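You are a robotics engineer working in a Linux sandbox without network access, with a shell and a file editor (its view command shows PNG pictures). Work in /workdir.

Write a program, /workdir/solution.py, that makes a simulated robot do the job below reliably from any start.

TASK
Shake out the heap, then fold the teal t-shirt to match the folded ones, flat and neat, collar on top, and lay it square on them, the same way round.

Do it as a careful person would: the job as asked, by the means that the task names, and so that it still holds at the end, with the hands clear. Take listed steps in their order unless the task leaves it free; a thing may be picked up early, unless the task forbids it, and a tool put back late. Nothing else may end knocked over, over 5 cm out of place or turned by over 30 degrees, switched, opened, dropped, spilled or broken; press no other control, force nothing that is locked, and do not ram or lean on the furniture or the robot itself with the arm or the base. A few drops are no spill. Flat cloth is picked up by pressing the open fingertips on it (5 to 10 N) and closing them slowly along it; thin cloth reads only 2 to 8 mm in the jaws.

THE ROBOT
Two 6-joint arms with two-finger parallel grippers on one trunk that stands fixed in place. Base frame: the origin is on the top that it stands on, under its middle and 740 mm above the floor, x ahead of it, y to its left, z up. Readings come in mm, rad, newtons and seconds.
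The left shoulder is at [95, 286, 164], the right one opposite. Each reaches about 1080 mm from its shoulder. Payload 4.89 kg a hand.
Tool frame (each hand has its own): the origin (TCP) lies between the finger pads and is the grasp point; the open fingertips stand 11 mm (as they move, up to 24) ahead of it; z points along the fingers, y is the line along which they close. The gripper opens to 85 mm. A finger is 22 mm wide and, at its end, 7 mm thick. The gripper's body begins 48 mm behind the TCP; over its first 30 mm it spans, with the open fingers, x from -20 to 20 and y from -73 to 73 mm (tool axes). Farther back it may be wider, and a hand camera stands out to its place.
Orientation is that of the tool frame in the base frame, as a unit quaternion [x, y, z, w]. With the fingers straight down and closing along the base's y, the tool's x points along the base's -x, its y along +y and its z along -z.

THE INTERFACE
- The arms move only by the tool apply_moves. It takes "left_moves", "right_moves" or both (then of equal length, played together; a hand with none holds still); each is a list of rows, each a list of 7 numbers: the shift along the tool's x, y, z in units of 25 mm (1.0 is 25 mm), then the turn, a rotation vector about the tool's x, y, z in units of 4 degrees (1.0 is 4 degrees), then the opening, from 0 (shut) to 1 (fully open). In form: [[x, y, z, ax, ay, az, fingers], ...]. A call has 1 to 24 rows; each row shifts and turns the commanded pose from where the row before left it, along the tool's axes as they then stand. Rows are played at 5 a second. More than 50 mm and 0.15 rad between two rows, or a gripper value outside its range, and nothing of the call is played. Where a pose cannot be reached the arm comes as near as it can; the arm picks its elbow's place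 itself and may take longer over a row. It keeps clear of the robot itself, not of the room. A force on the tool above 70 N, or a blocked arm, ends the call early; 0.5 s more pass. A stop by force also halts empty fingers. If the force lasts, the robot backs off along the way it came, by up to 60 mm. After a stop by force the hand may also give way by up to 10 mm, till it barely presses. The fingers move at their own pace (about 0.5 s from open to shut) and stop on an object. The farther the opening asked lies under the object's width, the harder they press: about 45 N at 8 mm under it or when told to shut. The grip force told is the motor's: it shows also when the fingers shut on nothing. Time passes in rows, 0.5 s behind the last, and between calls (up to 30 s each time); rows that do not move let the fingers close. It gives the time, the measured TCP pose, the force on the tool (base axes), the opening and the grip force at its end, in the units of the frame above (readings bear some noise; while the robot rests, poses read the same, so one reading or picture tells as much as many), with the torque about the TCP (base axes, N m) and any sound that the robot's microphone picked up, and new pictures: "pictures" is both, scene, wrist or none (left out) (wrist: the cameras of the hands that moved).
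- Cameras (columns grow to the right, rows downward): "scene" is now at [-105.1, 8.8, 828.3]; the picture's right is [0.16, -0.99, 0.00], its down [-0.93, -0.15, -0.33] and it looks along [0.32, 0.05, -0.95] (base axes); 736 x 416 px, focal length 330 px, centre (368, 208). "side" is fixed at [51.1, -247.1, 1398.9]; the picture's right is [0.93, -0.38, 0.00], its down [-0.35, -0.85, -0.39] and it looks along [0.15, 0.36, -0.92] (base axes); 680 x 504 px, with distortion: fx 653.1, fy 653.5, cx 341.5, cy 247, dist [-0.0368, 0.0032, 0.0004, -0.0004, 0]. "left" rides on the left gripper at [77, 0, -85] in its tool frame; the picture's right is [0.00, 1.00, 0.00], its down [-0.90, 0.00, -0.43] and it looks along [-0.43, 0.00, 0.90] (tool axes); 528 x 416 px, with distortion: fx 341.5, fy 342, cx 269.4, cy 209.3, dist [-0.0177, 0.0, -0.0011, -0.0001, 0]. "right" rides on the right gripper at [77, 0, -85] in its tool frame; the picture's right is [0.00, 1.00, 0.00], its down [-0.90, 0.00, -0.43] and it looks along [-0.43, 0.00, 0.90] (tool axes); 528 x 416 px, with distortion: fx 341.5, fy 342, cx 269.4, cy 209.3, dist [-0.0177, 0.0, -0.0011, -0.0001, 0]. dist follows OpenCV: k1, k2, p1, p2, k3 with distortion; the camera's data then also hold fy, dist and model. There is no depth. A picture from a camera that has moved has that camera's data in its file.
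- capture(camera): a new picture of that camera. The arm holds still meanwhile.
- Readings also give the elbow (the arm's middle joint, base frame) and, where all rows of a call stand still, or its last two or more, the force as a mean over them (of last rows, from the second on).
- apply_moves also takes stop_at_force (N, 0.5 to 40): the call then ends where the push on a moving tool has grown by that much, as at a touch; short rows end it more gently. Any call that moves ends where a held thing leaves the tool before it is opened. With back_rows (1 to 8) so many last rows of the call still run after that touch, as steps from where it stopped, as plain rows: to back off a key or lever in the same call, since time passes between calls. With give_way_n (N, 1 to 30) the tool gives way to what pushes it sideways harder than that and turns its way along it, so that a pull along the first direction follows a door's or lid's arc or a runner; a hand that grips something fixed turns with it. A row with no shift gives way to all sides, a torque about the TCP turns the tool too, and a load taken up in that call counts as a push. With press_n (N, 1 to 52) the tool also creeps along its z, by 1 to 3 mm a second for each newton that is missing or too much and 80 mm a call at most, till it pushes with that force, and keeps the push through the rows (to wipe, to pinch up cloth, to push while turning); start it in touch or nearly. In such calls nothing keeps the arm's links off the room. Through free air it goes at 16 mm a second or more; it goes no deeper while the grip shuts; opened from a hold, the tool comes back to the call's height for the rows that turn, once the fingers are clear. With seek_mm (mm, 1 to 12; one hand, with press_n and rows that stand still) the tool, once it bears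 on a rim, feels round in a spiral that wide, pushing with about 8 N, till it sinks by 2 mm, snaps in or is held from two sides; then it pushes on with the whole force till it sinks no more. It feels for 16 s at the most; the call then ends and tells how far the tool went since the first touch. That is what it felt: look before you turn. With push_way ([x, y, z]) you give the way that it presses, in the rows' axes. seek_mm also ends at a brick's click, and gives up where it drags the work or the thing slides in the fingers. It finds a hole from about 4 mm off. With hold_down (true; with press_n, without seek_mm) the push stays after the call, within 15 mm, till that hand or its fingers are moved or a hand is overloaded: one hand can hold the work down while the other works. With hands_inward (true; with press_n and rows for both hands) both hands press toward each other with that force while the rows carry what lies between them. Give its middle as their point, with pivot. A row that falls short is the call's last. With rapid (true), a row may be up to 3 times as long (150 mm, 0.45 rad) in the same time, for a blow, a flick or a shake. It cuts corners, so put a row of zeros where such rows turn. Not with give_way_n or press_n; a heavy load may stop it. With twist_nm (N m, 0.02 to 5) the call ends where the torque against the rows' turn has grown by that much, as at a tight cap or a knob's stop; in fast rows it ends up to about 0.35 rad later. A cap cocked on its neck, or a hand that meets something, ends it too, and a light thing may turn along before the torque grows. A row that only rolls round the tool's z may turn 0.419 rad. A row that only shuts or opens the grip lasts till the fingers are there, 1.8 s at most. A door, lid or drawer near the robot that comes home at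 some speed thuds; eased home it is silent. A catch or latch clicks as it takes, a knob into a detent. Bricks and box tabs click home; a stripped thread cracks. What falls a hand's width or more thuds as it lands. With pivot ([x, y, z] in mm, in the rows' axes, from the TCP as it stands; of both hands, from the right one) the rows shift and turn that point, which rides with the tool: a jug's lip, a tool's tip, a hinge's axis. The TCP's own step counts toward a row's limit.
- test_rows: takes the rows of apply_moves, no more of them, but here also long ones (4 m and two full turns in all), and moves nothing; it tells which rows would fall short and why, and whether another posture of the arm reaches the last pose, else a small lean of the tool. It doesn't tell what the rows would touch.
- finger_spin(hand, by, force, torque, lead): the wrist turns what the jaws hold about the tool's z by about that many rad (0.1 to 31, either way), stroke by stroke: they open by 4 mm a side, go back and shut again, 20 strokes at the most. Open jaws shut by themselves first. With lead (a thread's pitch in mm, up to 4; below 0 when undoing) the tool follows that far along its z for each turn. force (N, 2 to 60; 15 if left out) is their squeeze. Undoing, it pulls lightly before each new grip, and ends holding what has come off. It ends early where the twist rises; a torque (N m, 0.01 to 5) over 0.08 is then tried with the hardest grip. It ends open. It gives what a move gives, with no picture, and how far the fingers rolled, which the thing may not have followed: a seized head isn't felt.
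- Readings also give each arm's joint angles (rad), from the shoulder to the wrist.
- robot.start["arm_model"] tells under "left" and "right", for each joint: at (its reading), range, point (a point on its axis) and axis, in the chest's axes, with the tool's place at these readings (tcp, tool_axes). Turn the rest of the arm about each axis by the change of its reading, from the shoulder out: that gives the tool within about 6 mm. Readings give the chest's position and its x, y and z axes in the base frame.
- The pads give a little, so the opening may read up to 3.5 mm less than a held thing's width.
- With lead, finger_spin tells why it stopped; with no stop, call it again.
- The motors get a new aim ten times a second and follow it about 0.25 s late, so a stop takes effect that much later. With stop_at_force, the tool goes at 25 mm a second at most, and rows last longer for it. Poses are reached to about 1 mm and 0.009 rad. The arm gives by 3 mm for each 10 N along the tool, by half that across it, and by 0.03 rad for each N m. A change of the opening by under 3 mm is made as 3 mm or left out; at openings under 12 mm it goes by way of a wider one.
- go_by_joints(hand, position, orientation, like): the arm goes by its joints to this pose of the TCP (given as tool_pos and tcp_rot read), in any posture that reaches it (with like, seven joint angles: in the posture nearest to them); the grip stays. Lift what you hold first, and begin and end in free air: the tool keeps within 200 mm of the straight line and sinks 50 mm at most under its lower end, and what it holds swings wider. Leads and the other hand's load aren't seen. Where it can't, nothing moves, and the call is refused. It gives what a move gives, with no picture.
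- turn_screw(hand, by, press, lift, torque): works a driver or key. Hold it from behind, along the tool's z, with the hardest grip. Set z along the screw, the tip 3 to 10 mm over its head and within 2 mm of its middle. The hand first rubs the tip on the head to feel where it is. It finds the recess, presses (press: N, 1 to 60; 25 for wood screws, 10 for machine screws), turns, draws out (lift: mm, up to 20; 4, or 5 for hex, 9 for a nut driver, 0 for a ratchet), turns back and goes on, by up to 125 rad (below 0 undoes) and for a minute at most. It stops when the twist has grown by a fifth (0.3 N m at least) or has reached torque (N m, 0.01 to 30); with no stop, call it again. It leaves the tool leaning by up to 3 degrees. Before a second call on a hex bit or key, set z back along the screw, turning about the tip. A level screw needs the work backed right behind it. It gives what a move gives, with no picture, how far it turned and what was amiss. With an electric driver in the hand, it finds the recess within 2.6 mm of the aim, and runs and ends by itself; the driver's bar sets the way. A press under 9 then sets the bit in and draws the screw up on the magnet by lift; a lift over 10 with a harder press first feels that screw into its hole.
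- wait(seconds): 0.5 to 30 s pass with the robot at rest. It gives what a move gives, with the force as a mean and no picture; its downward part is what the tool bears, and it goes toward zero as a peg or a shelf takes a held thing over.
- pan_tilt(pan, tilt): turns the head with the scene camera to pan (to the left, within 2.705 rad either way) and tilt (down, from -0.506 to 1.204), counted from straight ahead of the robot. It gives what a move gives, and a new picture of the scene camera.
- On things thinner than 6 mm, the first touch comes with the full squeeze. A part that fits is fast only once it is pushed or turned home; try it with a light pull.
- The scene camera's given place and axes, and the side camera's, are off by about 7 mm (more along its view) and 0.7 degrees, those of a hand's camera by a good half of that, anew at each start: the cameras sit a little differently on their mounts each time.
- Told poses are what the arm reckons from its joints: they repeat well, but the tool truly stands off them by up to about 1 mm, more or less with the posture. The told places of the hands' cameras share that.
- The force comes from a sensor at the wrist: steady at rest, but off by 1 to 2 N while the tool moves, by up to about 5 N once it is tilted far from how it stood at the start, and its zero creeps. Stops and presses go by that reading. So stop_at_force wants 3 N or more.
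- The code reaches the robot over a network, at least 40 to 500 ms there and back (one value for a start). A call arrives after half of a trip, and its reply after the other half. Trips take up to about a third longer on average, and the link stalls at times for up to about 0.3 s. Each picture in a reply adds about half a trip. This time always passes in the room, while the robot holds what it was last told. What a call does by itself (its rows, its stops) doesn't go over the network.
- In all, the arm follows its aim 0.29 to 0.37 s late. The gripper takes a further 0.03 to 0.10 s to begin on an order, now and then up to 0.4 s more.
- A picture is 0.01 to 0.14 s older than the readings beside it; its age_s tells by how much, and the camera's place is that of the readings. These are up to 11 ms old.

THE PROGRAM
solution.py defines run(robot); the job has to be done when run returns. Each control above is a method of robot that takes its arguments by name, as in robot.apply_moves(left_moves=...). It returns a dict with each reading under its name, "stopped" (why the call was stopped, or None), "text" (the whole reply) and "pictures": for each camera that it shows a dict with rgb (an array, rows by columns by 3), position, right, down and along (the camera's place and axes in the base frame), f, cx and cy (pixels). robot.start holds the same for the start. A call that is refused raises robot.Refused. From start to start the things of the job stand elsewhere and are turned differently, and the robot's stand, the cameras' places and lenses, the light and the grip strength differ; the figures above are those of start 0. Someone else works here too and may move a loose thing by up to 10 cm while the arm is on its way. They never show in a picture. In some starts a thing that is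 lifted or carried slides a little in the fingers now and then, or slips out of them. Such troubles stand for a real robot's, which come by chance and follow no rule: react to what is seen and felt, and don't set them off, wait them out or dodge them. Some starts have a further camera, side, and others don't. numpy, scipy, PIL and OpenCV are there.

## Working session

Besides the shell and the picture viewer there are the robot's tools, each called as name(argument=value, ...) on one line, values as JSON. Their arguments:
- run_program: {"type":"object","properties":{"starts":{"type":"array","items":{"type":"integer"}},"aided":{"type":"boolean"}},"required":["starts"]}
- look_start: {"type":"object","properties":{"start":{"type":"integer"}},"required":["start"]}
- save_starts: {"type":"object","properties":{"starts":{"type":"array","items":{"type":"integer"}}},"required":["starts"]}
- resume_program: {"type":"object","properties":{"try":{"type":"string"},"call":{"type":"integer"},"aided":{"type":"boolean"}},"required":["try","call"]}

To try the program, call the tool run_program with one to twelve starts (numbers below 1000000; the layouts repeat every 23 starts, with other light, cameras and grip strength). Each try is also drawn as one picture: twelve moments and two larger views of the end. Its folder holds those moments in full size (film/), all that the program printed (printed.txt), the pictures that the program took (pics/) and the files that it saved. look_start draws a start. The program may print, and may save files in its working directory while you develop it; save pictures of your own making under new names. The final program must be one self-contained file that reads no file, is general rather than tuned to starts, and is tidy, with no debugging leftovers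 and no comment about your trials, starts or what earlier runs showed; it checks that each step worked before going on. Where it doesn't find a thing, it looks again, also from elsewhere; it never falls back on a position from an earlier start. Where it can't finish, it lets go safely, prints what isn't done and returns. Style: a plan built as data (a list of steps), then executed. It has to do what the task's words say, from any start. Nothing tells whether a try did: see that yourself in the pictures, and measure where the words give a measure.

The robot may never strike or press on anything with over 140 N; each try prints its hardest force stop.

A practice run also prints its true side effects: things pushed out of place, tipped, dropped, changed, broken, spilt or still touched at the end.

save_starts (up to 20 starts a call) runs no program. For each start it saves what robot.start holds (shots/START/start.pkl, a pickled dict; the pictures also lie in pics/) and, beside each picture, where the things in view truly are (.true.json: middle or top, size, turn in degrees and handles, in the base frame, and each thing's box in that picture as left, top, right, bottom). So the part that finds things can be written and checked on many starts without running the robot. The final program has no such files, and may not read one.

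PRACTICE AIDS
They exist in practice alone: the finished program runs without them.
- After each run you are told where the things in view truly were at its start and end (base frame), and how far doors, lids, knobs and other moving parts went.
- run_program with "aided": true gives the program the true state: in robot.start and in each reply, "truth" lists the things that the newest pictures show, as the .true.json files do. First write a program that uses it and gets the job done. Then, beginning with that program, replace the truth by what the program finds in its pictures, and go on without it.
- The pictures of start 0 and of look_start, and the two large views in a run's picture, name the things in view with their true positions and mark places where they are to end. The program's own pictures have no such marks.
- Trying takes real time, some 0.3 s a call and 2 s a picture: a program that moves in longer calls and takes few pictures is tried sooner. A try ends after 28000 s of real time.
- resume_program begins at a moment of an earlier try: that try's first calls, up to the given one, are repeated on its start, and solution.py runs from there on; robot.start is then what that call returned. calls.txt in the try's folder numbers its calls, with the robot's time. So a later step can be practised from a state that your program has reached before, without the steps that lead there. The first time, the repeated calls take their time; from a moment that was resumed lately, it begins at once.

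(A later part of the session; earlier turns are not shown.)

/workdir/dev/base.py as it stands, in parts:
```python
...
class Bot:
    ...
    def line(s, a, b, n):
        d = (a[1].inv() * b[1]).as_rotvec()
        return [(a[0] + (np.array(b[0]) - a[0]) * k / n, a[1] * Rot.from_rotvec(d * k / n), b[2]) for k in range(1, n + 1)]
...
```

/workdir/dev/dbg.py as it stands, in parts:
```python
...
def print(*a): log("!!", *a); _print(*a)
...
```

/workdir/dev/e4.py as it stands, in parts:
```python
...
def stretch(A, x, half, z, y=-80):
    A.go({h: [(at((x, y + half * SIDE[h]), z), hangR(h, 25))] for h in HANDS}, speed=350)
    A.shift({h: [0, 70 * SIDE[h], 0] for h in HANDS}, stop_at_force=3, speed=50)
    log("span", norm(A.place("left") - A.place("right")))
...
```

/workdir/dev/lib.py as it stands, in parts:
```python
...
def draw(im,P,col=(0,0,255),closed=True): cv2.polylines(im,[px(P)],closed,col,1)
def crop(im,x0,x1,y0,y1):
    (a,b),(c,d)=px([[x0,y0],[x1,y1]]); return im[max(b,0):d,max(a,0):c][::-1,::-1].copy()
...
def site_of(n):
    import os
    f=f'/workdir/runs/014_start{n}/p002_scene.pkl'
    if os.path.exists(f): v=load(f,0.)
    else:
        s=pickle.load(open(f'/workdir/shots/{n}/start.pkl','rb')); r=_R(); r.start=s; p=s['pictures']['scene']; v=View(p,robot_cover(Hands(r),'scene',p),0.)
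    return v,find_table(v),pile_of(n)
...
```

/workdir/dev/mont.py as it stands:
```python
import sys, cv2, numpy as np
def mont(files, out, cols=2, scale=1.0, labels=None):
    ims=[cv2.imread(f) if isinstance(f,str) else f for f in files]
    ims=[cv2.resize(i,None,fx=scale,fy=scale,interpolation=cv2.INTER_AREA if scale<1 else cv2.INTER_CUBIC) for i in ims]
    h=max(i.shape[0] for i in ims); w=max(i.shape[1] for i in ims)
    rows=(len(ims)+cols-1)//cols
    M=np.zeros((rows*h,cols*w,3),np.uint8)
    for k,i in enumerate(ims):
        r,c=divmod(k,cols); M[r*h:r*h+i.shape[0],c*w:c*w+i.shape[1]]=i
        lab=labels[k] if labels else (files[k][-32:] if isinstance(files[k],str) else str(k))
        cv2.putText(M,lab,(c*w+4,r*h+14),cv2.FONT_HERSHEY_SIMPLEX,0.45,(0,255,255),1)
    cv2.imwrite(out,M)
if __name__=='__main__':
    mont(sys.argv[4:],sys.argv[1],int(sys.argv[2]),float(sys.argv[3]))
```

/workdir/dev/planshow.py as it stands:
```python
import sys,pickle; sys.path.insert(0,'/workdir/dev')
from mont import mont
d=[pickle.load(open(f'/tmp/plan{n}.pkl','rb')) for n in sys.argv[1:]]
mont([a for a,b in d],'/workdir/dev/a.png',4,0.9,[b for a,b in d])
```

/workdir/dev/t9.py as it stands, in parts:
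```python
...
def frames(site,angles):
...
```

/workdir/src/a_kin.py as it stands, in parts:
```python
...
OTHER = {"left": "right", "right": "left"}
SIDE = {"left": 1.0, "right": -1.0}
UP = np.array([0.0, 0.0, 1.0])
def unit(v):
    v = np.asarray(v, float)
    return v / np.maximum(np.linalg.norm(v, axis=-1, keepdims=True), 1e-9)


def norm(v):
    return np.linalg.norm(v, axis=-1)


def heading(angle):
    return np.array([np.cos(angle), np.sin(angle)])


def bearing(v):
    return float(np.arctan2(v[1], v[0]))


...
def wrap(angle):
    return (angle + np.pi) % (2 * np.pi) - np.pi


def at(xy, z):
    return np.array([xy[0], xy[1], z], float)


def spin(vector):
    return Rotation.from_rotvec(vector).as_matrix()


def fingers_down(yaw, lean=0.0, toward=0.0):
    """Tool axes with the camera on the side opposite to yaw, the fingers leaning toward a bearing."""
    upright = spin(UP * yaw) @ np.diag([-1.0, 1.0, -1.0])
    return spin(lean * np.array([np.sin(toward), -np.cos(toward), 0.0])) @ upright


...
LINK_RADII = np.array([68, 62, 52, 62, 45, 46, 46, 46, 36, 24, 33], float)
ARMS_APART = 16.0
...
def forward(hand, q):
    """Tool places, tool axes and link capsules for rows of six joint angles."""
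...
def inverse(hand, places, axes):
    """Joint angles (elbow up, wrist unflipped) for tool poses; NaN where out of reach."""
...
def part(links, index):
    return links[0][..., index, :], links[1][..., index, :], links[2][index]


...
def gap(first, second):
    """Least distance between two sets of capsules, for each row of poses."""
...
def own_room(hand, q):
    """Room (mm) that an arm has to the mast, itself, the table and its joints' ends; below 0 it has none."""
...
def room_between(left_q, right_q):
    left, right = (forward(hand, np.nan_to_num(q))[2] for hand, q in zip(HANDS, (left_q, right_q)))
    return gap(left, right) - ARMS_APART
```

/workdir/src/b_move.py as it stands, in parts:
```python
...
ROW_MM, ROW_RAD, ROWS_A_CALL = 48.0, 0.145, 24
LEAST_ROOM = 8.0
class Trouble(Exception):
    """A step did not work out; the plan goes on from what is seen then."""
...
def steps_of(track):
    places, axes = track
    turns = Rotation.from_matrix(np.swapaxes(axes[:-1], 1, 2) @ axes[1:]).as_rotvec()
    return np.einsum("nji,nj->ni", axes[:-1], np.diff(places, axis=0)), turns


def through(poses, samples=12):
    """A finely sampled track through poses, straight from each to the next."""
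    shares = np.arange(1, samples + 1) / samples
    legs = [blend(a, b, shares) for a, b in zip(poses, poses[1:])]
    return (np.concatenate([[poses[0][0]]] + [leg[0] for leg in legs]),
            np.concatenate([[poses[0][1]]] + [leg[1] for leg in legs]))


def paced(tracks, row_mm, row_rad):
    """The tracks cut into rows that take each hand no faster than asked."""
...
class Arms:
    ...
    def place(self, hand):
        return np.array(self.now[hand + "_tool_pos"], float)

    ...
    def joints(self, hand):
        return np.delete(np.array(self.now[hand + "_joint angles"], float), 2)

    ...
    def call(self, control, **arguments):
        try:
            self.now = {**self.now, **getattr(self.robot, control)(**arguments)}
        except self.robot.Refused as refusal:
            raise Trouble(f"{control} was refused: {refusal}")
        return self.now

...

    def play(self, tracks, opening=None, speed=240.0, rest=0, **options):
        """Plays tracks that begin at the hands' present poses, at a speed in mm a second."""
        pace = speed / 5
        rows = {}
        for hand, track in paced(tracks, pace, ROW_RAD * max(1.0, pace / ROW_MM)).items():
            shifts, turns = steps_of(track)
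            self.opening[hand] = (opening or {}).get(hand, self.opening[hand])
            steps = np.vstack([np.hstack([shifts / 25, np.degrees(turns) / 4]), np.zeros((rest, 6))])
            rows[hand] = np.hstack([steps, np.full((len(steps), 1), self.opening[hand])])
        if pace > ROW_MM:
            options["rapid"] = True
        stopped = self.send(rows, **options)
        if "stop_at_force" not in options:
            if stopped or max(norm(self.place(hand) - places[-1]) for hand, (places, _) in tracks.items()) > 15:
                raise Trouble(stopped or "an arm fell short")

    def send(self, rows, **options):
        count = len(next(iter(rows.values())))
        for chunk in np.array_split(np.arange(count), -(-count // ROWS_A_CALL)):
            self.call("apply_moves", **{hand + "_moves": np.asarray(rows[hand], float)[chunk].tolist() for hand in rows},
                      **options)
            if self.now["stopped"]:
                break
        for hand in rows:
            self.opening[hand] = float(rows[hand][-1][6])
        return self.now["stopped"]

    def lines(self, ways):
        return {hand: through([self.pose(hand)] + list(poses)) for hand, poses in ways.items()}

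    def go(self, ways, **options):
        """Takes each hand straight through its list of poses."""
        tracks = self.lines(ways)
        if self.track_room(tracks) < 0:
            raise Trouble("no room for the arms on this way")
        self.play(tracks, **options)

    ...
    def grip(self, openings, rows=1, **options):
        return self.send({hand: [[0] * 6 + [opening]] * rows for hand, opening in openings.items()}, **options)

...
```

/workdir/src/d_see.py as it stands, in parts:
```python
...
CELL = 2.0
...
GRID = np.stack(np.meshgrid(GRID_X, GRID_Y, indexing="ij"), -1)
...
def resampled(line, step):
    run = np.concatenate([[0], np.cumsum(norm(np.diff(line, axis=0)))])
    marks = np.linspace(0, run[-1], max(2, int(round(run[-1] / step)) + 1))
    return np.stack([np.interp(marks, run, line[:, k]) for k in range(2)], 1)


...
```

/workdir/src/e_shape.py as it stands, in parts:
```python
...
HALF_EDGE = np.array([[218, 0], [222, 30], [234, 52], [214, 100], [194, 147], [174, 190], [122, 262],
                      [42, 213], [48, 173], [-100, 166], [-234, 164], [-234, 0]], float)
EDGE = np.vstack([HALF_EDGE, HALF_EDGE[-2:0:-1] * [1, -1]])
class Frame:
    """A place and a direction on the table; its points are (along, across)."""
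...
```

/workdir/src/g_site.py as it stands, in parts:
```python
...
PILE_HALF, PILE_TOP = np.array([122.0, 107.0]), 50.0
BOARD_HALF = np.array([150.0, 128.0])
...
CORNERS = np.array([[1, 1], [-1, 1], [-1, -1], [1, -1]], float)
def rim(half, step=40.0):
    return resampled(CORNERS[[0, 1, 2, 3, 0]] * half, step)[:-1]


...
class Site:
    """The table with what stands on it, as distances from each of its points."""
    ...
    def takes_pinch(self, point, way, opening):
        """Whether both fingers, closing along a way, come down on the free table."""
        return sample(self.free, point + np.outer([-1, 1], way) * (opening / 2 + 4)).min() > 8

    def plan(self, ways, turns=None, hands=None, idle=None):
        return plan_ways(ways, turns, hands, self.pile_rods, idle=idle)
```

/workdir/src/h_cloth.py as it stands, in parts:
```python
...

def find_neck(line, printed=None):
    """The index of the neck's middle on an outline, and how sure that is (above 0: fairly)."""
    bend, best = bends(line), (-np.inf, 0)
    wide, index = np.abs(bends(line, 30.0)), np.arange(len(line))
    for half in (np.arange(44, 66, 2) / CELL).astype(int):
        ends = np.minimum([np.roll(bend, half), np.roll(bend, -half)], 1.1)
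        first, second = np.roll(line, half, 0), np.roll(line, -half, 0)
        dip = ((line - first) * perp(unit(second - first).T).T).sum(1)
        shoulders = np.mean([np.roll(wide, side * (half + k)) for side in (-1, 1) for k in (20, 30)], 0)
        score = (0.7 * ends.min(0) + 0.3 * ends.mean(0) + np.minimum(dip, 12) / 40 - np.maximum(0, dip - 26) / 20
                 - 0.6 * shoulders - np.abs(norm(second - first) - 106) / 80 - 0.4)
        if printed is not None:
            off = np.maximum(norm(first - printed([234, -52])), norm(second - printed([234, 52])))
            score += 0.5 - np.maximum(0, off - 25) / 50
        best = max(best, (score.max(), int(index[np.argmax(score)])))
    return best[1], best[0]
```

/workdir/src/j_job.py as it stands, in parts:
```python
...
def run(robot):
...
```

```bash
cd /workdir; python3 - <<'E'
import re
s=open('src/b_move.py').read()
a=s.index('    def play(self'); b=s.index('    def lines(self')
s=s[:a]+'''    def play(self, tracks, opening=None, speed=240.0, rest=0, **options):
        """Plays tracks that begin at the hands' present poses, at a speed in mm a second."""
        pace = speed / 5
        self.opening.update(opening or {})
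        if pace > ROW_MM:
            options["rapid"] = True
        for _ in range(7):
            tracks, rows = paced(tracks, pace, ROW_RAD * max(1.0, pace / ROW_MM)), {}
            for hand, track in tracks.items():
                shifts, turns = steps_of(track)
                steps = np.vstack([np.hstack([shifts / 25, np.degrees(turns) / 4]), np.zeros((rest, 6))])[:ROWS_A_CALL]
                rows[hand] = np.hstack([steps, np.full((len(steps), 1), self.opening[hand])])
            stopped = self.send(rows, **options)
            if stopped and "stop_at_force" not in options:
                raise Trouble(stopped)
            misses = np.max([norm(places - self.place(hand)) + 50 * norm(axes - self.axes(hand)).max(1)
                             for hand, (places, axes) in tracks.items()], 0)
            if stopped or misses[-1] < (6 if len(misses) > ROWS_A_CALL + 1 else 15):
                return
            reached = int(np.argmin(misses))
            if misses[reached] > 45:
                break
            onward = min(reached + (1 if reached == ROWS_A_CALL else 2), len(misses) - 1)
            tracks = self.lines({hand: list(zip(*track))[onward:] for hand, track in tracks.items()})
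        raise Trouble("an arm fell short")

    def send(self, rows, **options):
        self.call("apply_moves", **{hand + "_moves": np.asarray(rows[hand], float).tolist() for hand in rows}, **options)
        self.opening.update({hand: float(rows[hand][-1][6]) for hand in rows})
        return self.now["stopped"]

'''+s[b:]
open('src/b_move.py','w').write(s)
E
cat > src/c_hold.py <<'E'


# ---------------------------------------------------------------- ways of the fingertips
# A way is a list of stations. A station's lean is a level vector that points where the fingers point;
# its length is their angle from the plumb line. None in a way stands for the hand as it is.

Station = collections.namedtuple("Station", "tip yaw lean pinch", defaults=((0.0, 0.0), False))
Choices = collections.namedtuple("Choices", "places axes starts ends offsets costs joints")

TIP_AHEAD, HOVER = 22.0, 40.0
ASIDE = {hand: (at((230, 770 * SIDE[hand]), 330), fingers_down(0.9 * SIDE[hand])) for hand in HANDS}
PARKED = {hand: inverse(hand, *ASIDE[hand])[0] for hand in HANDS}
LEANS = [[0.0, 0.0]] + [size * heading(k * np.pi / 4) for size in (0.18, 0.36, 0.58, 0.8) for k in range(8)]
FREEDOM = np.array([[*lean, twist] for twist in (0.0, 0.55, -0.55) for lean in LEANS])
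PINCH_LEANS = np.array([0.0, 0.15, -0.15, 0.3, -0.3, 0.45, -0.45, 0.6, -0.6, 0.72, -0.72])


def leaning(yaws, leans):
    """Tool axes for yaws and leans."""
    return spin(np.c_[leans[:, 1], -leans[:, 0], 0 * yaws]) @ spin(np.outer(yaws, UP)) @ fingers_down(0.0)


def yaw_of(axes):
    swing = np.cross(axes[:, 2], -UP)
    upright = spin(unit(swing) * np.arctan2(norm(swing), -axes[2, 2])) @ axes
    return bearing(-upright[:, 0])


def shortfall(room):
    return np.maximum(0, 28 - room) / 25 + 100 * (room < LEAST_ROOM)


def standing(hand, q):
    """The one choice of a hand that stays as it is."""
    places, axes, links = forward(hand, q)
    return Choices(places, axes, links[0], links[1], np.zeros((1, 3)), np.zeros(1), np.atleast_2d(q))


def choices(hand, station, keep_off, rival):
    """The poses near a station, best first.

    A pinch may lean only along the fingers' width, so that both touch. rival is the other hand's place."""
    tip, yaw, lean, pinch = station
    offsets = np.outer(PINCH_LEANS, [*heading(yaw), 0]) if pinch else FREEDOM
    axes = leaning(yaw + offsets[:, 2], lean + offsets[:, :2])
    places = tip - TIP_AHEAD * axes[:, :, 2]
    q = inverse(hand, places, axes)
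    links, room = forward(hand, np.nan_to_num(q))[2], own_room(hand, q)
    if pinch:
        room = np.minimum(room, own_room(hand, inverse(hand, places + HOVER * UP, axes)))
    if keep_off is not None:
        room = np.minimum(room, gap(part(links, slice(3, 10)), keep_off) + 15)
    costs = (1.0 if tip[2] < 90 else 0.4) * norm(offsets) + shortfall(room) + 100 * (norm(lean + offsets[:, :2]) > 1.02)
    crowding = np.maximum(0, 260 - norm(links[1][:, 5:8, :2] - rival[:2]).min(1)) / 120
    order = np.argsort(costs + crowding)
    order = order[costs[order] < 100]
    return Choices(*(field[order] for field in (places, axes, links[0], links[1], offsets, costs, np.nan_to_num(q))))


def way_choices(hand, way, turn, other_way, keep_off, idle):
    """The choices at each station of a way with its yaws turned, or None where one has none."""
    found, waiting = [], forward(OTHER[hand], idle[OTHER[hand]])[0][0]
    for station, other in zip(way, other_way):
        found.append(choices(hand, station._replace(yaw=station.yaw + turn), keep_off, other.tip if other else waiting)
                     if station else standing(hand, idle[hand]))
        if not len(found[-1].costs):
            return None
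    return found


def best_poses(found, idle, kept):
    """The cheapest run through the first choices of one or both hands, as its cost and each hand's poses."""
    count = len(next(iter(found.values())))
    runs = [[Choices(*(field[:kept] for field in options)) for options in found.get(hand, [standing(hand, idle[hand])] * count)]
            for hand in HANDS]
    total, sources = 0.0, []
    for k, (left, right) in enumerate(zip(*runs)):
        if k:
            left_step, right_step = (0.5 * norm(run[k].offsets[:, None] - run[k - 1].offsets)
                                     + 100 * (norm(run[k].joints[:, None] - run[k - 1].joints) > 3) for run in runs)
            left_sums = left_step[:, :, None] + total
            right_sums = left_sums.min(1)[:, None] + right_step
            sources.append((left_sums.argmin(1), right_sums.argmin(2)))
            total = right_sums.min(2)
        apart = gap(part((left.starts[:, None], left.ends[:, None], LINK_RADII), slice(2, 11)),
                    part((right.starts, right.ends, LINK_RADII), slice(2, 11)))
        total = total + left.costs[:, None] + right.costs + shortfall(apart - ARMS_APART) * (len(left.costs) * len(right.costs) > 1)
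        if total.min() >= 100:
            return 100.0, None
    picks = [np.unravel_index(np.argmin(total), total.shape)]
    for left_source, right_source in reversed(sources):
        picks.insert(0, (left_source[picks[0][0], right_source[picks[0]]], right_source[picks[0]]))
    return float(total.min()), {hand: [(options.places[pick[k]], options.axes[pick[k]]) for options, pick in zip(runs[k], picks)]
                                for k, hand in enumerate(HANDS) if hand in found}


def passable(poses, idle):
    """Whether the arms have room all along the straight legs between their poses."""
    q = {hand: inverse(hand, *through(stops, 5))[1:] for hand, stops in poses.items()}
    return (all(own_room(hand, track).min() > 2 and np.abs(np.diff(track, axis=0)).max() < 2 for hand, track in q.items())
            and room_between(*(q.get(hand, idle[hand]) for hand in HANDS)).min() > 2)


def plan_ways(ways, turns=None, hands=None, keep_off=None, idle=PARKED):
    """Shares out one or two ways among the hands; returns the cost and each hand's poses (None where nothing fits).

    turns lists for each way the changes of its yaw that would do as well; idle holds the arms' joints as they stand."""
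    trials = []
    for order in [hands] if hands else itertools.permutations(HANDS, len(ways)):
        options = []
        for k, (hand, way) in enumerate(zip(order, ways)):
            other_way = ways[1 - k] if len(ways) == 2 else [None] * len(way)
            options.append([])
            for turn, flip in itertools.product(turns[k] if turns else (0.0,), (0.0, np.pi) if way[0] else (0.0,)):
                found = way_choices(hand, way, turn + flip, other_way, keep_off, idle)
                if found:
                    options[-1].append((0.8 * abs(turn), sum(station.costs.min() for station in found), found))
            if not options[-1]:
                break
        for pair in itertools.product(*options):
            trials.append((sum(extra + least for extra, least, _ in pair), sum(extra for extra, _, _ in pair),
                           {hand: found for hand, (_, _, found) in zip(order, pair)}))
    trials.sort(key=lambda trial: trial[0])
    best = (100.0, None)
    for kept, count in ((16, 20), (44, 6)):
        for least, extra, found in trials[:count]:
            if least < best[0] - 0.2:
                cost, poses = best_poses(found, idle, kept)
                if cost + extra < best[0] and passable(poses, idle):
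                    best = (cost + extra, poses)
        if best[1]:
            break
    return best


def legs(poses, first=None, last=None):
    return {hand: stops[first:last] for hand, stops in poses.items()}


class Hands(Arms):
    """Moves told by where the fingertips go."""

    def tip(self, hand):
        return self.place(hand) + TIP_AHEAD * self.axes(hand)[:, 2]

    def yaw(self, hand):
        return yaw_of(self.axes(hand))

    def postures(self):
        return {hand: self.joints(hand) for hand in HANDS}

    def onward(self, hands, ways, turns=(0.0,)):
        """Poses that take the hands from where they are along their ways, or None."""
        _, poses = plan_ways([[None, *way] for way in ways], [turns] * len(ways), hands, self.keep_off, self.postures())
        return poses and legs(poses, 1)
E
python3 - <<'E'
s=open('/workdir/src/h_cloth.py').read()
a=s.index('def find_neck')
s=s[:a]+'''def find_neck(line, printed=None):
    """The index of the neck's middle on an outline, and how far (mm) the outline there is from a collar's and shoulders'."""
    arcs, misfit = np.arange(-126, 127, 6), np.inf
    around = (line @ [1, 1j])[(np.arange(len(line))[:, None] + (arcs / CELL).astype(int)) % len(line)]
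    around -= around.mean(1, keepdims=True)
    weights = np.where(abs(arcs) < 80, 2.0, 1.0)
    weights = np.sqrt(weights / weights.sum())
    hinges = np.c_[arcs ** 0, arcs, np.maximum(0, arcs - 55), np.maximum(0, -arcs - 55)] * weights[:, None]
    for dip, width in itertools.product((0.7, 1.1), (0.9, 1.0, 1.1)):
        half = HALF_EDGE[:7] * [1, width]
        half[:2, 0] = half[2, 0] + dip * (half[:2, 0] - half[2, 0])
        half = resampled(half, 1.0)[abs(arcs)]
        model = half[:, 0] + 1j * np.sign(arcs) * half[:, 1]
        model -= model.mean()
        turn = around @ model.conj()
        off = (around * (turn / abs(turn)).conj()[:, None] - model).real
        detail = off * weights - (off * weights) @ hinges @ np.linalg.pinv(hinges)
        misfit = np.minimum(misfit, norm(detail) + 0.3 * np.sqrt((off ** 2).mean(1)))
    if printed is not None:
        misfit = misfit - 1.0 + np.maximum(0, norm(line - printed(HALF_EDGE[0])) - 30) / 15
    return int(np.argmin(misfit)), float(misfit.min())
'''
open('/workdir/src/h_cloth.py','w').write(s)
s=open('/workdir/src/g_site.py').read()
s=s.replace('''    def plan(self, ways, turns=None, hands=None, idle=None):
        return plan_ways(ways, turns, hands, self.pile_rods, idle=idle)''','''    def plan(self, ways, turns=None, hands=None, idle=PARKED):
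        return plan_ways(ways, turns, hands, self.pile_rods, idle)''')
open('/workdir/src/g_site.py','w').write(s)
E
cat > src/i_ways.py <<'E'


# ---------------------------------------------------------------- the ways that the job needs
# Where both hands hold one edge, their ways come as (left, right).

PINCH_OPENING, PINCH_FORCE, STACK_OPENING = 42.0, 7.0, 38.0
HANG_HEIGHT, FULL_STRETCH, FAR_END = 520.0, 285.0, 200.0
FOLD_LINE, FOLD_LEAN = 104.0, 0.6
EDGE_TURNS, TURNS_ROUND = (0.0, 0.35, -0.35), (0.0, 0.8, -0.8, 1.57)
SPREAD_ENDS = ((-260, 230), (-260, 150), (-260, 105), (-160, 130), (-70, 130))

Hold = collections.namedtuple("Hold", "frame half height yaws")


def corner_turns(sense):
    """A corner may be pinched across either of its edges, or between them."""
    return tuple(sense * np.pi / 4 * np.arange(3))


def pinch_at(point, yaw, height=6.0):
    return Station(at(point, height), yaw, pinch=True)


def hold_of(points, height, yaws):
    """The hold of two hands at these points, the left one first."""
    span = points[0] - points[1]
    return Hold(Frame(np.mean(points, 0), bearing(span) - np.pi / 2), norm(span[:2]) / 2, height, np.array(yaws))


def abreast(frame, yaws, stops):
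    """Ways of both hands side by side. A stop is (along, height, half span, wrists' lean apart, fingers' lean ahead)."""
    return [[Station(at(frame([along, side * half]), height), yaw, np.array([0.3 * apart + ahead, -side * apart]) @ frame.axes)
             for along, height, half, apart, ahead in stops] for side, yaw in zip((1, -1), yaws)]


def chained(*pairs):
    return [[station for pair in pairs for station in pair[k]] for k in range(2)]


def swung(start, end):
    """Ways that carry both hands from one hold to another."""
    turn = wrap(end.frame.angle - start.frame.angle)
    pairs = []
    for share in np.linspace(0, 1, 3 + int(max(abs(turn), *abs(end.yaws - start.yaws)) / 0.9)):
        origin, half, height, yaws = ((1 - share) * a + share * b for a, b in
                                      zip((start.frame.origin, *start[1:]), (end.frame.origin, *end[1:])))
        pairs.append(abreast(Frame(origin, start.frame.angle + share * turn), yaws, [(0, height, half, 0.1 + 0.15 * share, 0)]))
    return chained(*pairs)


def leaving(way, toward):
    """A way with a last station that draws the opened fingers off the cloth."""
    return way + [way[-1]._replace(tip=way[-1].tip + at(25 * toward, 65))]


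def hanging_ways(start, frame, yaws, stretched):
    """From a hold to hanging the shirt over a frame, and on to a stretch."""
    high = Hold(frame, max(80.0, min(start.half - 8, stretched - 30)), HANG_HEIGHT, np.array(yaws))
    return chained(swung(start, high), abreast(frame, yaws, [(0, HANG_HEIGHT, stretched, 0.25, 0)]))


def lifting_ways(lane, grips, yaws):
    """From pinching any two points to hanging the shirt over the lane."""
    start = hold_of(grips, 130, yaws)
    return chained([[pinch_at(grip, yaw)] for grip, yaw in zip(grips, yaws)],
                   hanging_ways(start, Frame(lane([FAR_END - 70, 0]), lane.angle),
                                start.yaws + wrap(lane.angle - start.frame.angle), FULL_STRETCH))


def spreading_ways(lane, yaws, half, end, end_half):
    """Lays the hanging shirt down toward the robot, so that what hangs lowest lies at the lane's far end."""
    start = FAR_END + HANG_HEIGHT - (480 if half < 210 else 420)
    end, end_half = max(end, start - HANG_HEIGHT + 25), min(half, end_half)
    halves = (half, min(half, end_half + 100), min(half, end_half + 15), end_half)
    stops = [(along, HANG_HEIGHT - start + along, span, 0.2, 0) for along, span in zip(np.linspace(start, end, 4), halves)]
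    return [leaving(way, -lane.axes[0]) for way in abreast(lane, yaws, stops + [(end, 20, end_half, 0.15, 0)])]


def bed_ways(bed, yaws, half):
    """Lays the shirt that hangs by its shoulders on its bed, hem first."""
    end = 251 - 0.43 * half
    stops = ((end - 445, 465, half, 0.2, 0), (end - 245, 262, half, 0.2, 0), (end - 110, 122, half, 0.15, -0.2), (end, 14, half, 0.05, -0.5))
    return [leaving(way, bed.axes[0]) for way in abreast(bed, yaws, stops)]


def shoulder_ways(bed, points, yaws, final_yaws, half):
    """From a hold on the shoulders to hanging the shirt over its bed and laying it there."""
    return chained(hanging_ways(hold_of(points, 130, yaws), Frame(bed([-40, 0]), bed.angle), final_yaws, half + 25),
                   bed_ways(bed, final_yaws, half))


def fold_way(start, end, yaw, rest_height):
    """Carries an edge over in an arc a little flatter than the flap's own."""
    toward, length = unit(end - start), norm(end - start)
    top = 0.36 * length
    arc = ((0.17, 0.7 * top + 6, -0.2), (0.5, top + 6, 0.2), (0.8, 0.6 * top + rest_height, 0.7), (1, rest_height, 1))
    return leaving([pinch_at(start, yaw)] + [Station(at(start + share * length * toward, z), yaw, -toward * FOLD_LEAN * lean)
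                                             for share, z, lean in arc], toward)


def side_ways(shirt, side, grips, line=FOLD_LINE):
    """Folds the points grips of one side, as (along, out), over the line; with the turns that their pinches allow."""
    return ([fold_way(shirt([along, side * out]), shirt([along, side * (2 * line - out + 8)]), shirt.angle, 16)
             for along, out in grips], [corner_turns(side) if along < -190 else EDGE_TURNS for along, _ in grips])


def half_ways(shirt, grips, top):
    """Folds the hem, held at grips, up to the top."""
    return ([fold_way(shirt(grip), shirt([top - 28, grip[1]]), shirt.angle + np.pi / 2, 26) for grip in grips],
            [corner_turns(-np.sign(grip[1])) for grip in grips])


def stack_ways(fold, target, length):
    """Turns the packet over like a page, from the frame at the middle of its fold to the one on the pile."""
    yaws = np.full(2, fold.angle + np.pi / 2)
    turned = yaws + wrap(target.angle - fold.angle)
    taken = [[pinch_at(fold([10, side * 80]), yaws[0], 22), Station(at(fold([74, side * 80]), 170), yaws[0])] for side in (1, -1)]
    carried = swung(Hold(Frame(fold([124, 0]), fold.angle), 80, 335, yaws), Hold(Frame(target([-length - 15, 0]), target.angle), 80, 335, turned))
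    laid = abreast(target, turned, [(along, PILE_TOP + z, 80, 0, -FOLD_LEAN * lean)
                                    for along, z, lean in ((2 - length, length - 10, 0), (-152, 140, 0.3), (-62, 60, 0.7), (-8, 18, 1))])
    return [leaving(way, target.axes[0]) for way in chained(taken, carried, laid)], [(0.0, -0.6), (0.0, 0.6)]


# ---------------------------------------------------------------- choosing where to work

WORK_MIDDLE, HEADINGS = np.array([330.0, 0.0]), np.radians(np.arange(-120, 121, 5))
SLEEVE_GRIPS = np.array([[120.0, 251.0], [85.0, 229.0], [165.0, 192.0], [50.0, 205.0], [20.0, 163.0], [-20.0, 161.0]])
CORNER_GRIP, SHOULDER_GRIP = np.array([-218.0, 155.0]), np.array([190.0, 138.0])
HEM_GRIPS = np.array([[-222.0, 88.0], [-222.0, -88.0]])
LANE_EDGE = np.array([[FAR_END + 10, 0], [FAR_END + 10, 190], [40, 220], [-80, 140], [-220, 100], [-220, 0]])


def both_sides(points, step=None):
    points = np.atleast_2d(points) if step is None else resampled(points, step)
    return np.vstack([points, points * [1, -1]])


def ranked_frames(site, needs, angles):
    """Frames that meet needs best. A need is (distances, points, margin wanted, lack that costs 1)."""
    cells = np.argwhere((site.free > 90) & (norm(GRID - WORK_MIDDLE) < 380))
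    cells = cells[(cells % 3 == 0).all(1)]
    origins, found = GRID[tuple(cells.T)], []
    for angle in angles:
        cost = 0.3 * angle ** 2 + (norm(origins - WORK_MIDDLE) / 280) ** 2
        for distances, points, margin, lack in needs:
            spots = cells[:, None] + np.round(Frame((0, 0), angle)(points) / CELL).astype(int)
            least = distances[tuple(np.clip(spots, 0, np.array(distances.shape) - 1).T)].min(0)
            cost += (np.maximum(0, margin - least) / lack) ** 2
        for _ in range(4):
            best = np.argmin(cost)
            found.append((cost[best], Frame(origins[best], angle)))
            cost = np.where(norm(origins - origins[best]) < 16, np.inf, cost)
    return sorted(found, key=lambda entry: entry[0])


def cheapest(frames, efforts, enough=4):
    """The frame that costs least once the arms' efforts there are counted in, or None."""
    found = []
    for cost, frame in frames[:120]:
        if len(found) >= enough or (found and cost > min(found)[0] - 0.5):
            break
        for effort in efforts(frame):
            cost += 0.25 * effort
            if effort >= 100:
                break
        else:
            found.append((cost, len(found), frame))
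    return min(found)[2] if found else None


def first_effort(site, options, penalty, hands=None):
    """The effort of the first of several (ways, turns) that fits, each later one costing a penalty more."""
    for rank, (ways, turns) in enumerate(options):
        effort = site.plan(ways, turns, hands)[0]
        if effort < 100:
            return effort + rank * penalty
    return 100.0


def choose_lane(site):
    """Where the shirt is shaken out and spread."""
    def efforts(lane):
        yaws = np.full(2, lane.angle + np.pi / 2)
        yield site.plan(lifting_ways(lane, lane(both_sides([FAR_END - 40, 140])), yaws), [EDGE_TURNS] * 2, HANDS)[0]
        for half in (155, 270):
            yield 0.5 * first_effort(site, ((spreading_ways(lane, yaws, half, *end), None) for end in SPREAD_ENDS[1:]), 3, HANDS)

    edge, far = both_sides(LANE_EDGE, 35), both_sides(LANE_EDGE[:3], 35)
    needs = [(site.table, edge, 22, 20), (site.board, far, 25, 35), (site.board, edge, 0, 45),
             (site.posts, far, 70, 35), (site.posts, np.vstack([edge, edge / 2]), 0, 45)]
    return cheapest(ranked_frames(site, needs, HEADINGS[abs(HEADINGS) < 1.1]), efforts)


def choose_bed(site):
    """Where the shirt is laid flat and folded."""
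    def efforts(bed):
        yield site.plan(bed_ways(bed, np.full(2, bed.angle + np.pi / 2), 140), hands=HANDS)[0]
        yield site.plan(*half_ways(bed, HEM_GRIPS, 234))[0]
        for side in (1, -1):
            free = [grip for grip in SLEEVE_GRIPS if site.takes_pinch(bed(grip * [1, side]), bed.axes[1], PINCH_OPENING)]
            yield first_effort(site, (side_ways(bed, side, [grip, CORNER_GRIP]) for grip in free[:3]), 2)
        yield site.plan(*stack_ways(bed, Frame(site.pile([119, 0]), site.pile.angle), 238))[0]

    body, sleeves, strip = both_sides(HALF_EDGE[8:], 30), both_sides(HALF_EDGE[4:9], 30), rim(np.array([234.0, 112.0]), 30)
    grips = both_sides([SHOULDER_GRIP, CORNER_GRIP])
    needs = [(site.table, np.vstack([body, grips]), 25, 15), (site.table, both_sides(HALF_EDGE[2]), -10, 15), (site.table, sleeves, 0, 50),
             (site.board, strip, 4, 10), (site.board, body, 5, 25), (site.board, sleeves, 5, 120), (site.board, grips, 30, 15),
             (site.posts, np.vstack([body, sleeves, strip, strip / 2]), 15, 15), (site.free, np.vstack([body, sleeves]), 45, 70)]
    return cheapest(ranked_frames(site, needs, HEADINGS[abs(wrap(HEADINGS - site.pile.angle)) < 2.45]), efforts)
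E
cat > dev/t4.py <<'E'
exec(open('/workdir/dev/lib.py').read())
import time
for n in map(int,sys.argv[1:]):
    v,table,G=site_of(n); site=Site(table,G); t=time.time(); lane=choose_lane(site); t1=time.time(); bed=choose_bed(site)
    im=v.rgb[...,::-1].copy(); draw(im,G(CORNERS*BOARD_HALF),(0,0,255))
    if bed: draw(im,bed(EDGE),(0,255,255))
    if lane: draw(im,lane(np.vstack([LANE_EDGE,LANE_EDGE[::-1]*[1,-1]])),(255,255,255))
    f=lambda F:F and '%.0f %s'%(np.degrees(F.angle),F.origin.astype(int))
    print(n,'lane',f(lane),'bed',f(bed),'%.0f+%.0fs'%(t1-t,time.time()-t1),flush=True)
    pickle.dump((crop(im,-200,700,-500,500),'%d bed %s lane %s'%(n,f(bed),lane and round(np.degrees(lane.angle)))),open(f'/tmp/plan{n}.pkl','wb'))
    pickle.dump([F and (F.origin,F.angle) for F in (lane,bed)],open(f'/tmp/frames{n}.pkl','wb'))
E
mv src/j_job.py dev/old1/j_job_prev.py; export OMP_NUM_THREADS=1; (timeout 550 python3 dev/t4.py 0 7 1 5 15 10 > /tmp/o1 2>&1 &  timeout 550 python3 dev/t4.py 19 9 3 22 6 17 > /tmp/o2 2>&1; wait); cat /tmp/o1 /tmp/o2; python3 dev/planshow.py 0 3 9 7 19 15 17 10 1 5 6 22
```

```text
0 lane 25 [258  82] bed -55 [282  64] 1+9s
7 lane 30 [162 -20] bed None 3+12s
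1 lane 0 [ 264 -140] bed -35 [ 246 -182] 2+9s
5 lane -15 [270 -98] bed -20 [ 288 -164] 1+10s
15 lane -40 [162 -50] bed None 4+13s
10 lane -45 [168 -38] bed None 3+11s
19 lane 50 [186 -26] bed -65 [234  52] 3+16s
9 lane -45 [246  28] bed -55 [258  58] 3+9s
3 lane 35 [180  28] bed -50 [264  34] 3+10s
22 lane 0 [360  58] bed 35 [318 202] 1+14s
6 lane 0 [354  52] bed 35 [336 184] 1+17s
17 lane -40 [150 -56] bed None 3+13s
```

View /workdir/dev/a.png

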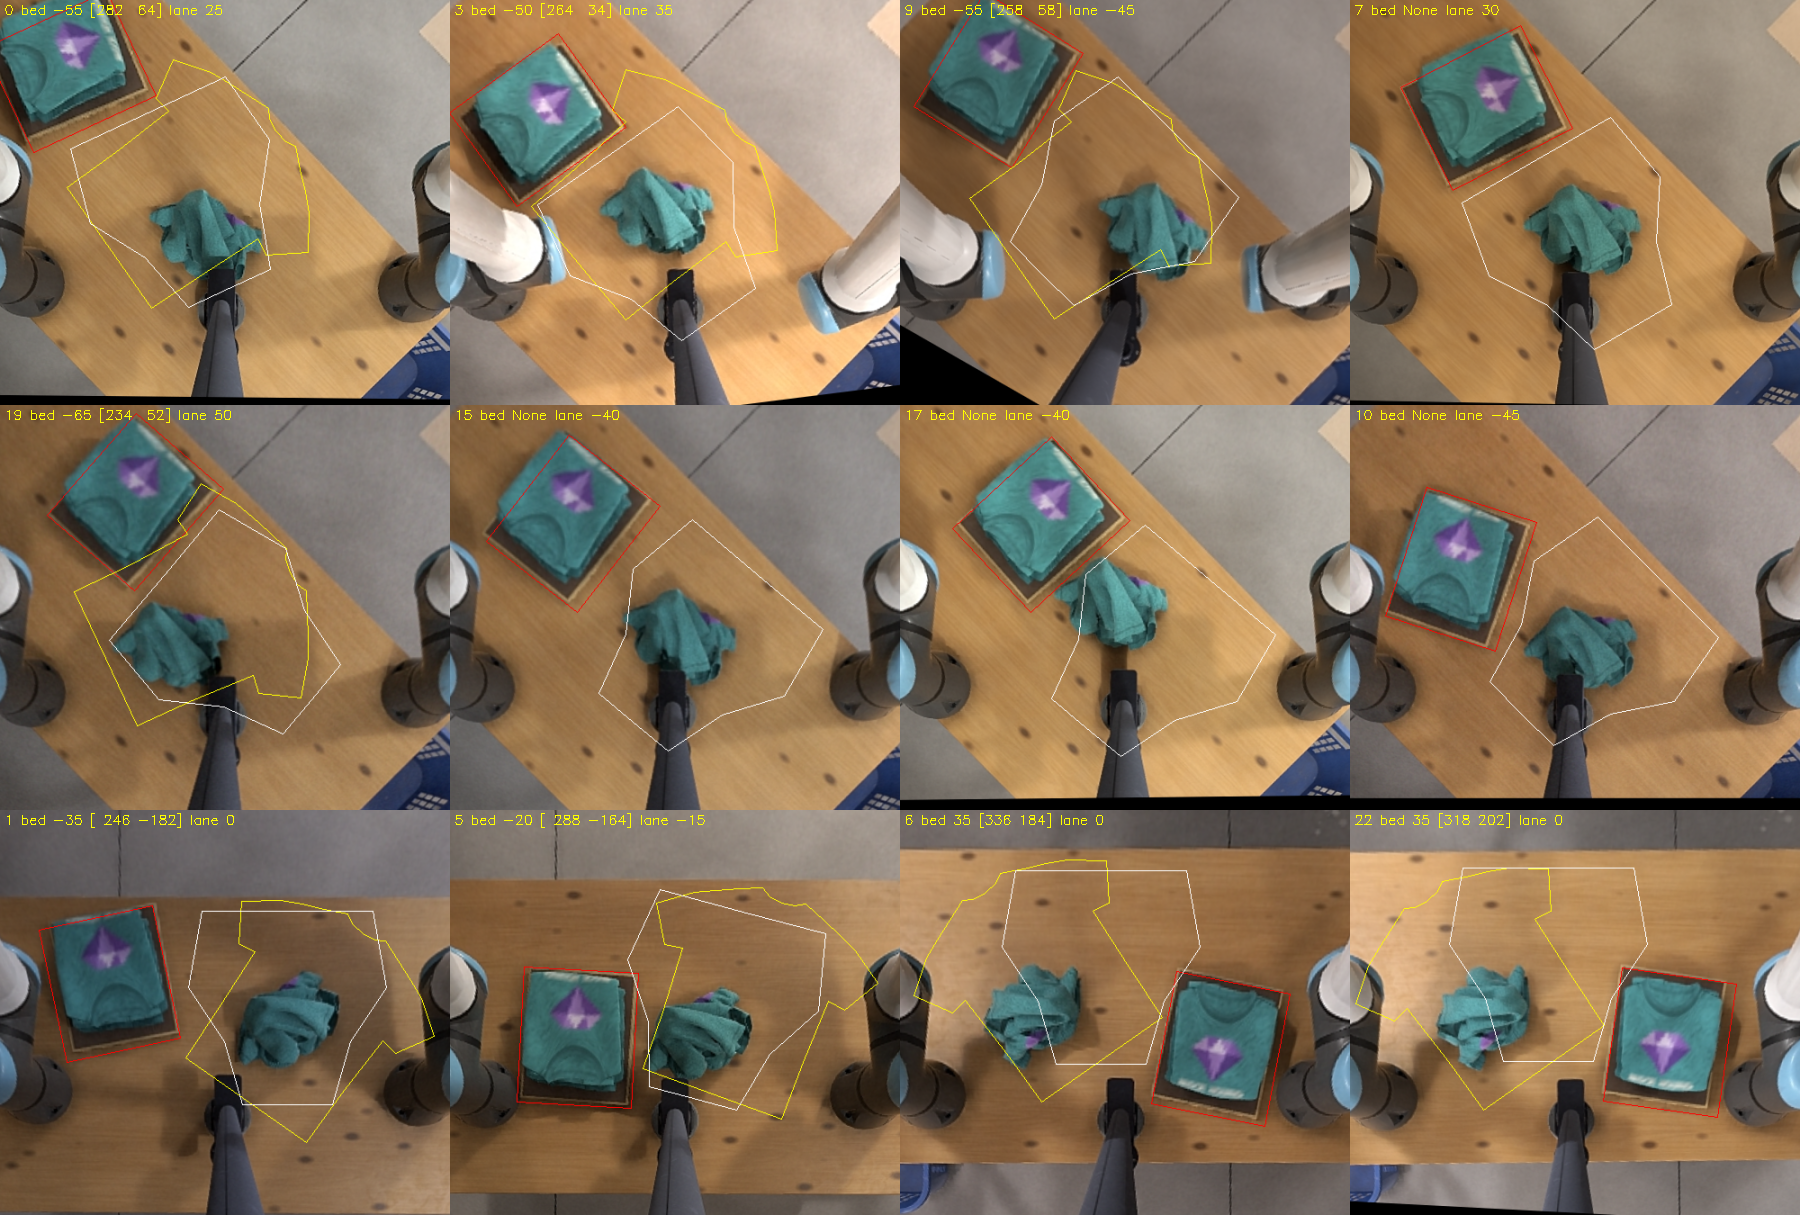

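```bash
cd /workdir; export OMP_NUM_THREADS=1; cat > dev/t5.py <<'E'
exec(open('/workdir/dev/lib.py').read())
import time
def why(site,ways,turns=None,hands=HANDS):
    opts=[]; turns=turns or [(0.,)]*2
    for k,(h,way) in enumerate(zip(hands,ways)):
        o=[]; print([s.tip.astype(int).tolist() for s in way])
        for turn,flip in itertools.product(turns[k],(0,np.pi)):
            f=[choices(h,s._replace(yaw=s.yaw+turn+flip),site.pile_rods,ways[1-k][i][0] if len(ways)>1 else ASIDE[OTHER[h]][0]) for i,s in enumerate(way)]
            print(h,round(turn,2),round(flip),[round(float(c.costs.min()),1) if len(c.costs) else 'X' for c in f])
            if all(len(c.costs) for c in f): o.append(f)
        opts.append(o)
    for pair in itertools.product(*opts):
        c,p=best_poses(dict(zip(hands,pair)),PARKED,44); print(round(c,1),p and passable(p,PARKED),end='; ')
    print()
E
cat > /tmp/a.py <<'E'
exec(open('/workdir/dev/t5.py').read())
for n,bed in ((7,Frame((234,40),np.radians(-65))),(15,Frame((228,20),np.radians(-52))),(17,Frame((225,5),np.radians(-55)))):
    v,table,G=site_of(n); site=Site(table,G); print('==',n); why(site,bed_ways(bed,np.full(2,bed.angle+np.pi/2),140))
# lowest feasible tip height of the right hand around the mast
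print('   y=',list(range(180,-61,-30)))
for x in range(160,-41,-20):
    row=[]
    for y in range(180,-61,-30):
        z=next((z for z in range(20,600,20) if any(len(choices('right',Station(at((x,y),z),0.6+f,(0.1,0.15)),None,np.array([300,400,0])).costs) for f in (0,np.pi))),999); row.append(z)
    print(x,row)
E
python3 /tmp/a.py
```

```text
== 7
[[253, 329, 465], [337, 148, 262], [395, 25, 122], [441, -73, 14], [452, -96, 79]]
left 0.0 0 [0.0, 0.0, 0.0, 0.0, 0.0]
left 0.0 3 [0.1, 0.0, 0.0, 0.0, 0.0]
[[0, 211, 465], [84, 29, 262], [141, -92, 122], [187, -192, 14], [198, -214, 79]]
right 0.0 0 [0.1, 0.2, 0.0, 0.4, 0.4]
right 0.0 3 [0.1, 0.1, 0.0, 0.4, 0.2]
3.0 False; 100.0 None; 1.9 True; 2.6 True; 
== 15
[[181, 306, 465], [304, 148, 262], [388, 42, 122], [455, -44, 14], [471, -63, 79]]
left 0.0 0 [0.0, 0.0, 0.0, 0.0, 0.0]
left 0.0 3 [0.1, 0.0, 0.0, 0.0, 0.0]
[[-38, 134, 465], [84, -23, 262], [167, -129, 122], [235, -216, 14], [250, -236, 79]]
right 0.0 0 [0.2, 0.1, 0.0, 0.0, 0.0]
right 0.0 3 [0.2, 0.1, 0.1, 0.0, 0.0]
0.9 False; 3.8 True; 0.9 False; 3.8 True; 
== 17
[[193, 293, 465], [308, 129, 262], [386, 19, 122], [449, -70, 14], [463, -91, 79]]
left 0.0 0 [0.0, 0.0, 0.0, 0.0, 0.0]
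left 0.0 3 [0.1, 0.0, 0.0, 0.0, 0.0]
[[-35, 132, 465], [79, -30, 262], [156, -141, 122], [219, -231, 14], [234, -252, 79]]
right 0.0 0 [0.2, 0.1, 0.0, 0.2, 0.2]
right 0.0 3 [0.2, 0.1, 0.1, 0.2, 0.2]
1.2 False; 3.4 True; 1.2 False; 3.4 True; 
   y= [180, 150, 120, 90, 60, 30, 0, -30, -60]
160 [20, 20, 20, 20, 20, 20, 20, 20, 20]
140 [20, 20, 20, 20, 20, 20, 20, 20, 20]
120 [20, 20, 20, 20, 20, 20, 20, 20, 20]
100 [20, 20, 20, 20, 20, 20, 20, 20, 20]
80 [20, 20, 20, 20, 20, 20, 20, 20, 20]
60 [20, 20, 20, 20, 20, 240, 240, 240, 20]
40 [20, 20, 20, 20, 220, 260, 280, 240, 220]
20 [20, 20, 20, 20, 220, 360, 380, 340, 220]
0 [20, 20, 20, 20, 280, 460, 500, 440, 240]
-20 [20, 20, 20, 20, 380, 560, 999, 560, 260]
-40 [20, 20, 20, 20, 220, 999, 999, 999, 220]
```

```bash
cd /workdir; export OMP_NUM_THREADS=1; cat > dev/t12.py <<'E'
exec(open('/workdir/dev/t5.py').read())
def cheapest(frames,efforts,enough=4):
    for c,f in frames[:int(__import__('os').environ.get('N',8))]: print('  %.1f %.0f %s'%(c,np.degrees(f.angle),f.origin),[round(float(e),1) for e in efforts(f)],flush=True)
for n in map(int,sys.argv[1:]):
    v,table,G=site_of(n); site=Site(table,G); print('==',n); choose_bed(site)
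E
(python3 dev/t12.py 7 15 > /tmp/o1 2>&1 &  python3 dev/t12.py 17 10 > /tmp/o2 2>&1; wait); cat /tmp/o1 /tmp/o2
```

```text
== 7
  2.7 -45 [168. -80.] [100.0, 100.0, 4.8, 100.0, 3.8]
  3.1 -40 [156. -86.] [100.0, 100.0, 100.0, 100.0, 3.8]
  3.4 -40 [168. -74.] [100.0, 100.0, 4.7, 100.0, 3.8]
  3.5 -45 [150. -86.] [100.0, 100.0, 5.2, 100.0, 3.8]
  3.6 -40 [180. -62.] [100.0, 100.0, 4.4, 100.0, 3.9]
  3.8 -50 [156. -86.] [100.0, 100.0, 4.9, 100.0, 3.8]
  4.0 -50 [144. -98.] [100.0, 100.0, 5.7, 100.0, 3.8]
  4.0 -35 [168. -68.] [1.3, 100.0, 5.7, 100.0, 4.0]
== 15
  1.7 -45 [174. -80.] [100.0, 100.0, 5.4, 100.0, 2.7]
  1.7 -40 [180. -68.] [100.0, 100.0, 4.3, 100.0, 2.9]
  1.9 -40 [168. -80.] [100.0, 100.0, 6.1, 100.0, 2.8]
  2.3 -35 [180. -62.] [100.0, 100.0, 5.0, 100.0, 2.7]
  2.5 -35 [168. -74.] [1.2, 100.0, 100.0, 100.0, 2.7]
  2.7 -45 [156. -86.] [100.0, 100.0, 5.2, 100.0, 2.7]
  2.7 -50 [156. -92.] [100.0, 100.0, 5.5, 100.0, 2.8]
  2.8 -35 [186. -44.] [100.0, 100.0, 4.2, 100.0, 2.7]
== 17
  2.6 -45 [168. -80.] [100.0, 100.0, 4.8, 100.0, 2.8]
  3.0 -40 [162. -80.] [2.1, 100.0, 5.4, 100.0, 2.7]
  3.3 -40 [174. -68.] [100.0, 100.0, 4.0, 100.0, 2.9]
  3.3 -50 [156. -86.] [100.0, 100.0, 4.8, 100.0, 2.8]
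  3.5 -45 [150. -86.] [100.0, 100.0, 5.2, 100.0, 2.8]
  3.5 -50 [144. -98.] [100.0, 100.0, 5.2, 100.0, 2.8]
  4.0 -35 [168. -68.] [1.3, 100.0, 5.3, 100.0, 2.9]
  4.1 -40 [144. -86.] [1.7, 100.0, 100.0, 100.0, 2.7]
== 10
  3.9 -45 [162. -74.] [100.0, 100.0, 4.8, 100.0, 3.2]
  4.2 -45 [174. -62.] [100.0, 100.0, 4.3, 100.0, 3.4]
  4.4 -45 [150. -86.] [100.0, 100.0, 5.4, 100.0, 3.2]
  4.5 -40 [168. -62.] [100.0, 100.0, 4.9, 100.0, 3.4]
  4.7 -40 [180. -50.] [100.0, 100.0, 4.5, 100.0, 3.4]
  4.8 -40 [156. -74.] [1.9, 100.0, 5.4, 100.0, 3.3]
  4.9 -35 [180. -38.] [100.0, 100.0, 4.1, 100.0, 3.4]
  5.1 -35 [168. -50.] [100.0, 100.0, 4.6, 100.0, 3.4]
```

```bash
cd /workdir; export OMP_NUM_THREADS=1; python3 - <<'E'
s=open('src/i_ways.py').read()
s=s.replace('''def ranked_frames(site''','''def spread_over(edge):
    """Points on a closed edge and all over its inside."""
    return np.vstack([edge * share for share in (1.0, 0.75, 0.5, 0.2)])


def ranked_frames(site''')
s=s.replace("np.vstack([edge, edge / 2]), 0, 45)","spread_over(edge), 0, 45)").replace("np.vstack([body, sleeves, strip, strip / 2]), 15, 15)","spread_over(np.vstack([body, sleeves])), 15, 15)")
open('src/i_ways.py','w').write(s)
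E
(python3 dev/t12.py 7 15 > /tmp/o1 2>&1 &  python3 dev/t12.py 17 10 > /tmp/o2 2>&1; wait); cat /tmp/o1 /tmp/o2
```

```text
== 7
  4.8 -80 [108. 124.] [100.0, 100.0, 100.0, 100.0, 100.0]
  4.8 -100 [ 78. 118.] [100.0, 100.0, 100.0, 100.0, 100.0]
  5.2 -80 [126. 118.] [100.0, 100.0, 100.0, 100.0, 100.0]
  5.2 -95 [ 96. 118.] [100.0, 100.0, 100.0, 100.0, 100.0]
  5.3 -75 [108. 130.] [100.0, 100.0, 100.0, 100.0, 100.0]
  5.3 -75 [  48. -140.] [100.0, 100.0, 6.6, 100.0, 4.1]
  5.4 -90 [108. 112.] [100.0, 100.0, 100.0, 100.0, 100.0]
  5.4 -85 [ 96. 124.] [100.0, 100.0, 100.0, 100.0, 100.0]
== 15
  5.2 -75 [  48. -140.] [100.0, 100.0, 6.6, 100.0, 3.0]
  5.2 -45 [162. -26.] [100.0, 100.0, 2.9, 8.3, 3.3]
  5.4 -70 [  78. -128.] [100.0, 100.0, 5.0, 100.0, 2.8]
  5.4 -70 [  60. -134.] [100.0, 100.0, 6.1, 100.0, 2.9]
  5.5 -80 [  42. -140.] [5.0, 100.0, 5.1, 100.0, 3.1]
  5.6 -75 [  30. -146.] [100.0, 100.0, 100.0, 100.0, 3.1]
  5.6 -75 [  66. -134.] [100.0, 100.0, 5.1, 100.0, 3.0]
  5.6 -55 [156. -50.] [100.0, 100.0, 2.6, 6.9, 3.5]
== 17
  5.9 -55 [132. -92.] [100.0, 100.0, 5.0, 100.0, 2.6]
  5.9 -70 [  78. -128.] [100.0, 100.0, 5.0, 100.0, 2.8]
  6.0 -55 [156. -74.] [100.0, 100.0, 3.4, 100.0, 2.9]
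  6.0 -55 [156. -50.] [100.0, 100.0, 2.5, 6.9, 3.4]
  6.0 -50 [144. -80.] [100.0, 100.0, 4.5, 100.0, 2.8]
  6.1 -65 [  90. -122.] [100.0, 100.0, 5.5, 100.0, 2.8]
  6.1 -75 [  66. -134.] [100.0, 100.0, 4.5, 100.0, 3.0]
  6.1 -60 [150. -56.] [100.0, 100.0, 2.5, 5.0, 3.6]
== 10
  6.4 -40 [150. -62.] [1.8, 100.0, 5.0, 100.0, 3.4]
  6.5 -45 [132. -86.] [100.0, 100.0, 5.9, 100.0, 3.2]
  6.5 -50 [144. -80.] [100.0, 100.0, 4.7, 100.0, 3.2]
  6.5 -45 [162. -26.] [100.0, 100.0, 2.9, 8.3, 4.1]
  6.5 -45 [144. -74.] [100.0, 100.0, 4.6, 100.0, 3.2]
  6.5 -40 [162. -20.] [100.0, 100.0, 3.1, 9.8, 3.9]
  6.7 -45 [156. -62.] [100.0, 100.0, 4.4, 100.0, 3.5]
  6.7 -50 [126. -92.] [100.0, 100.0, 5.5, 100.0, 3.2]
```

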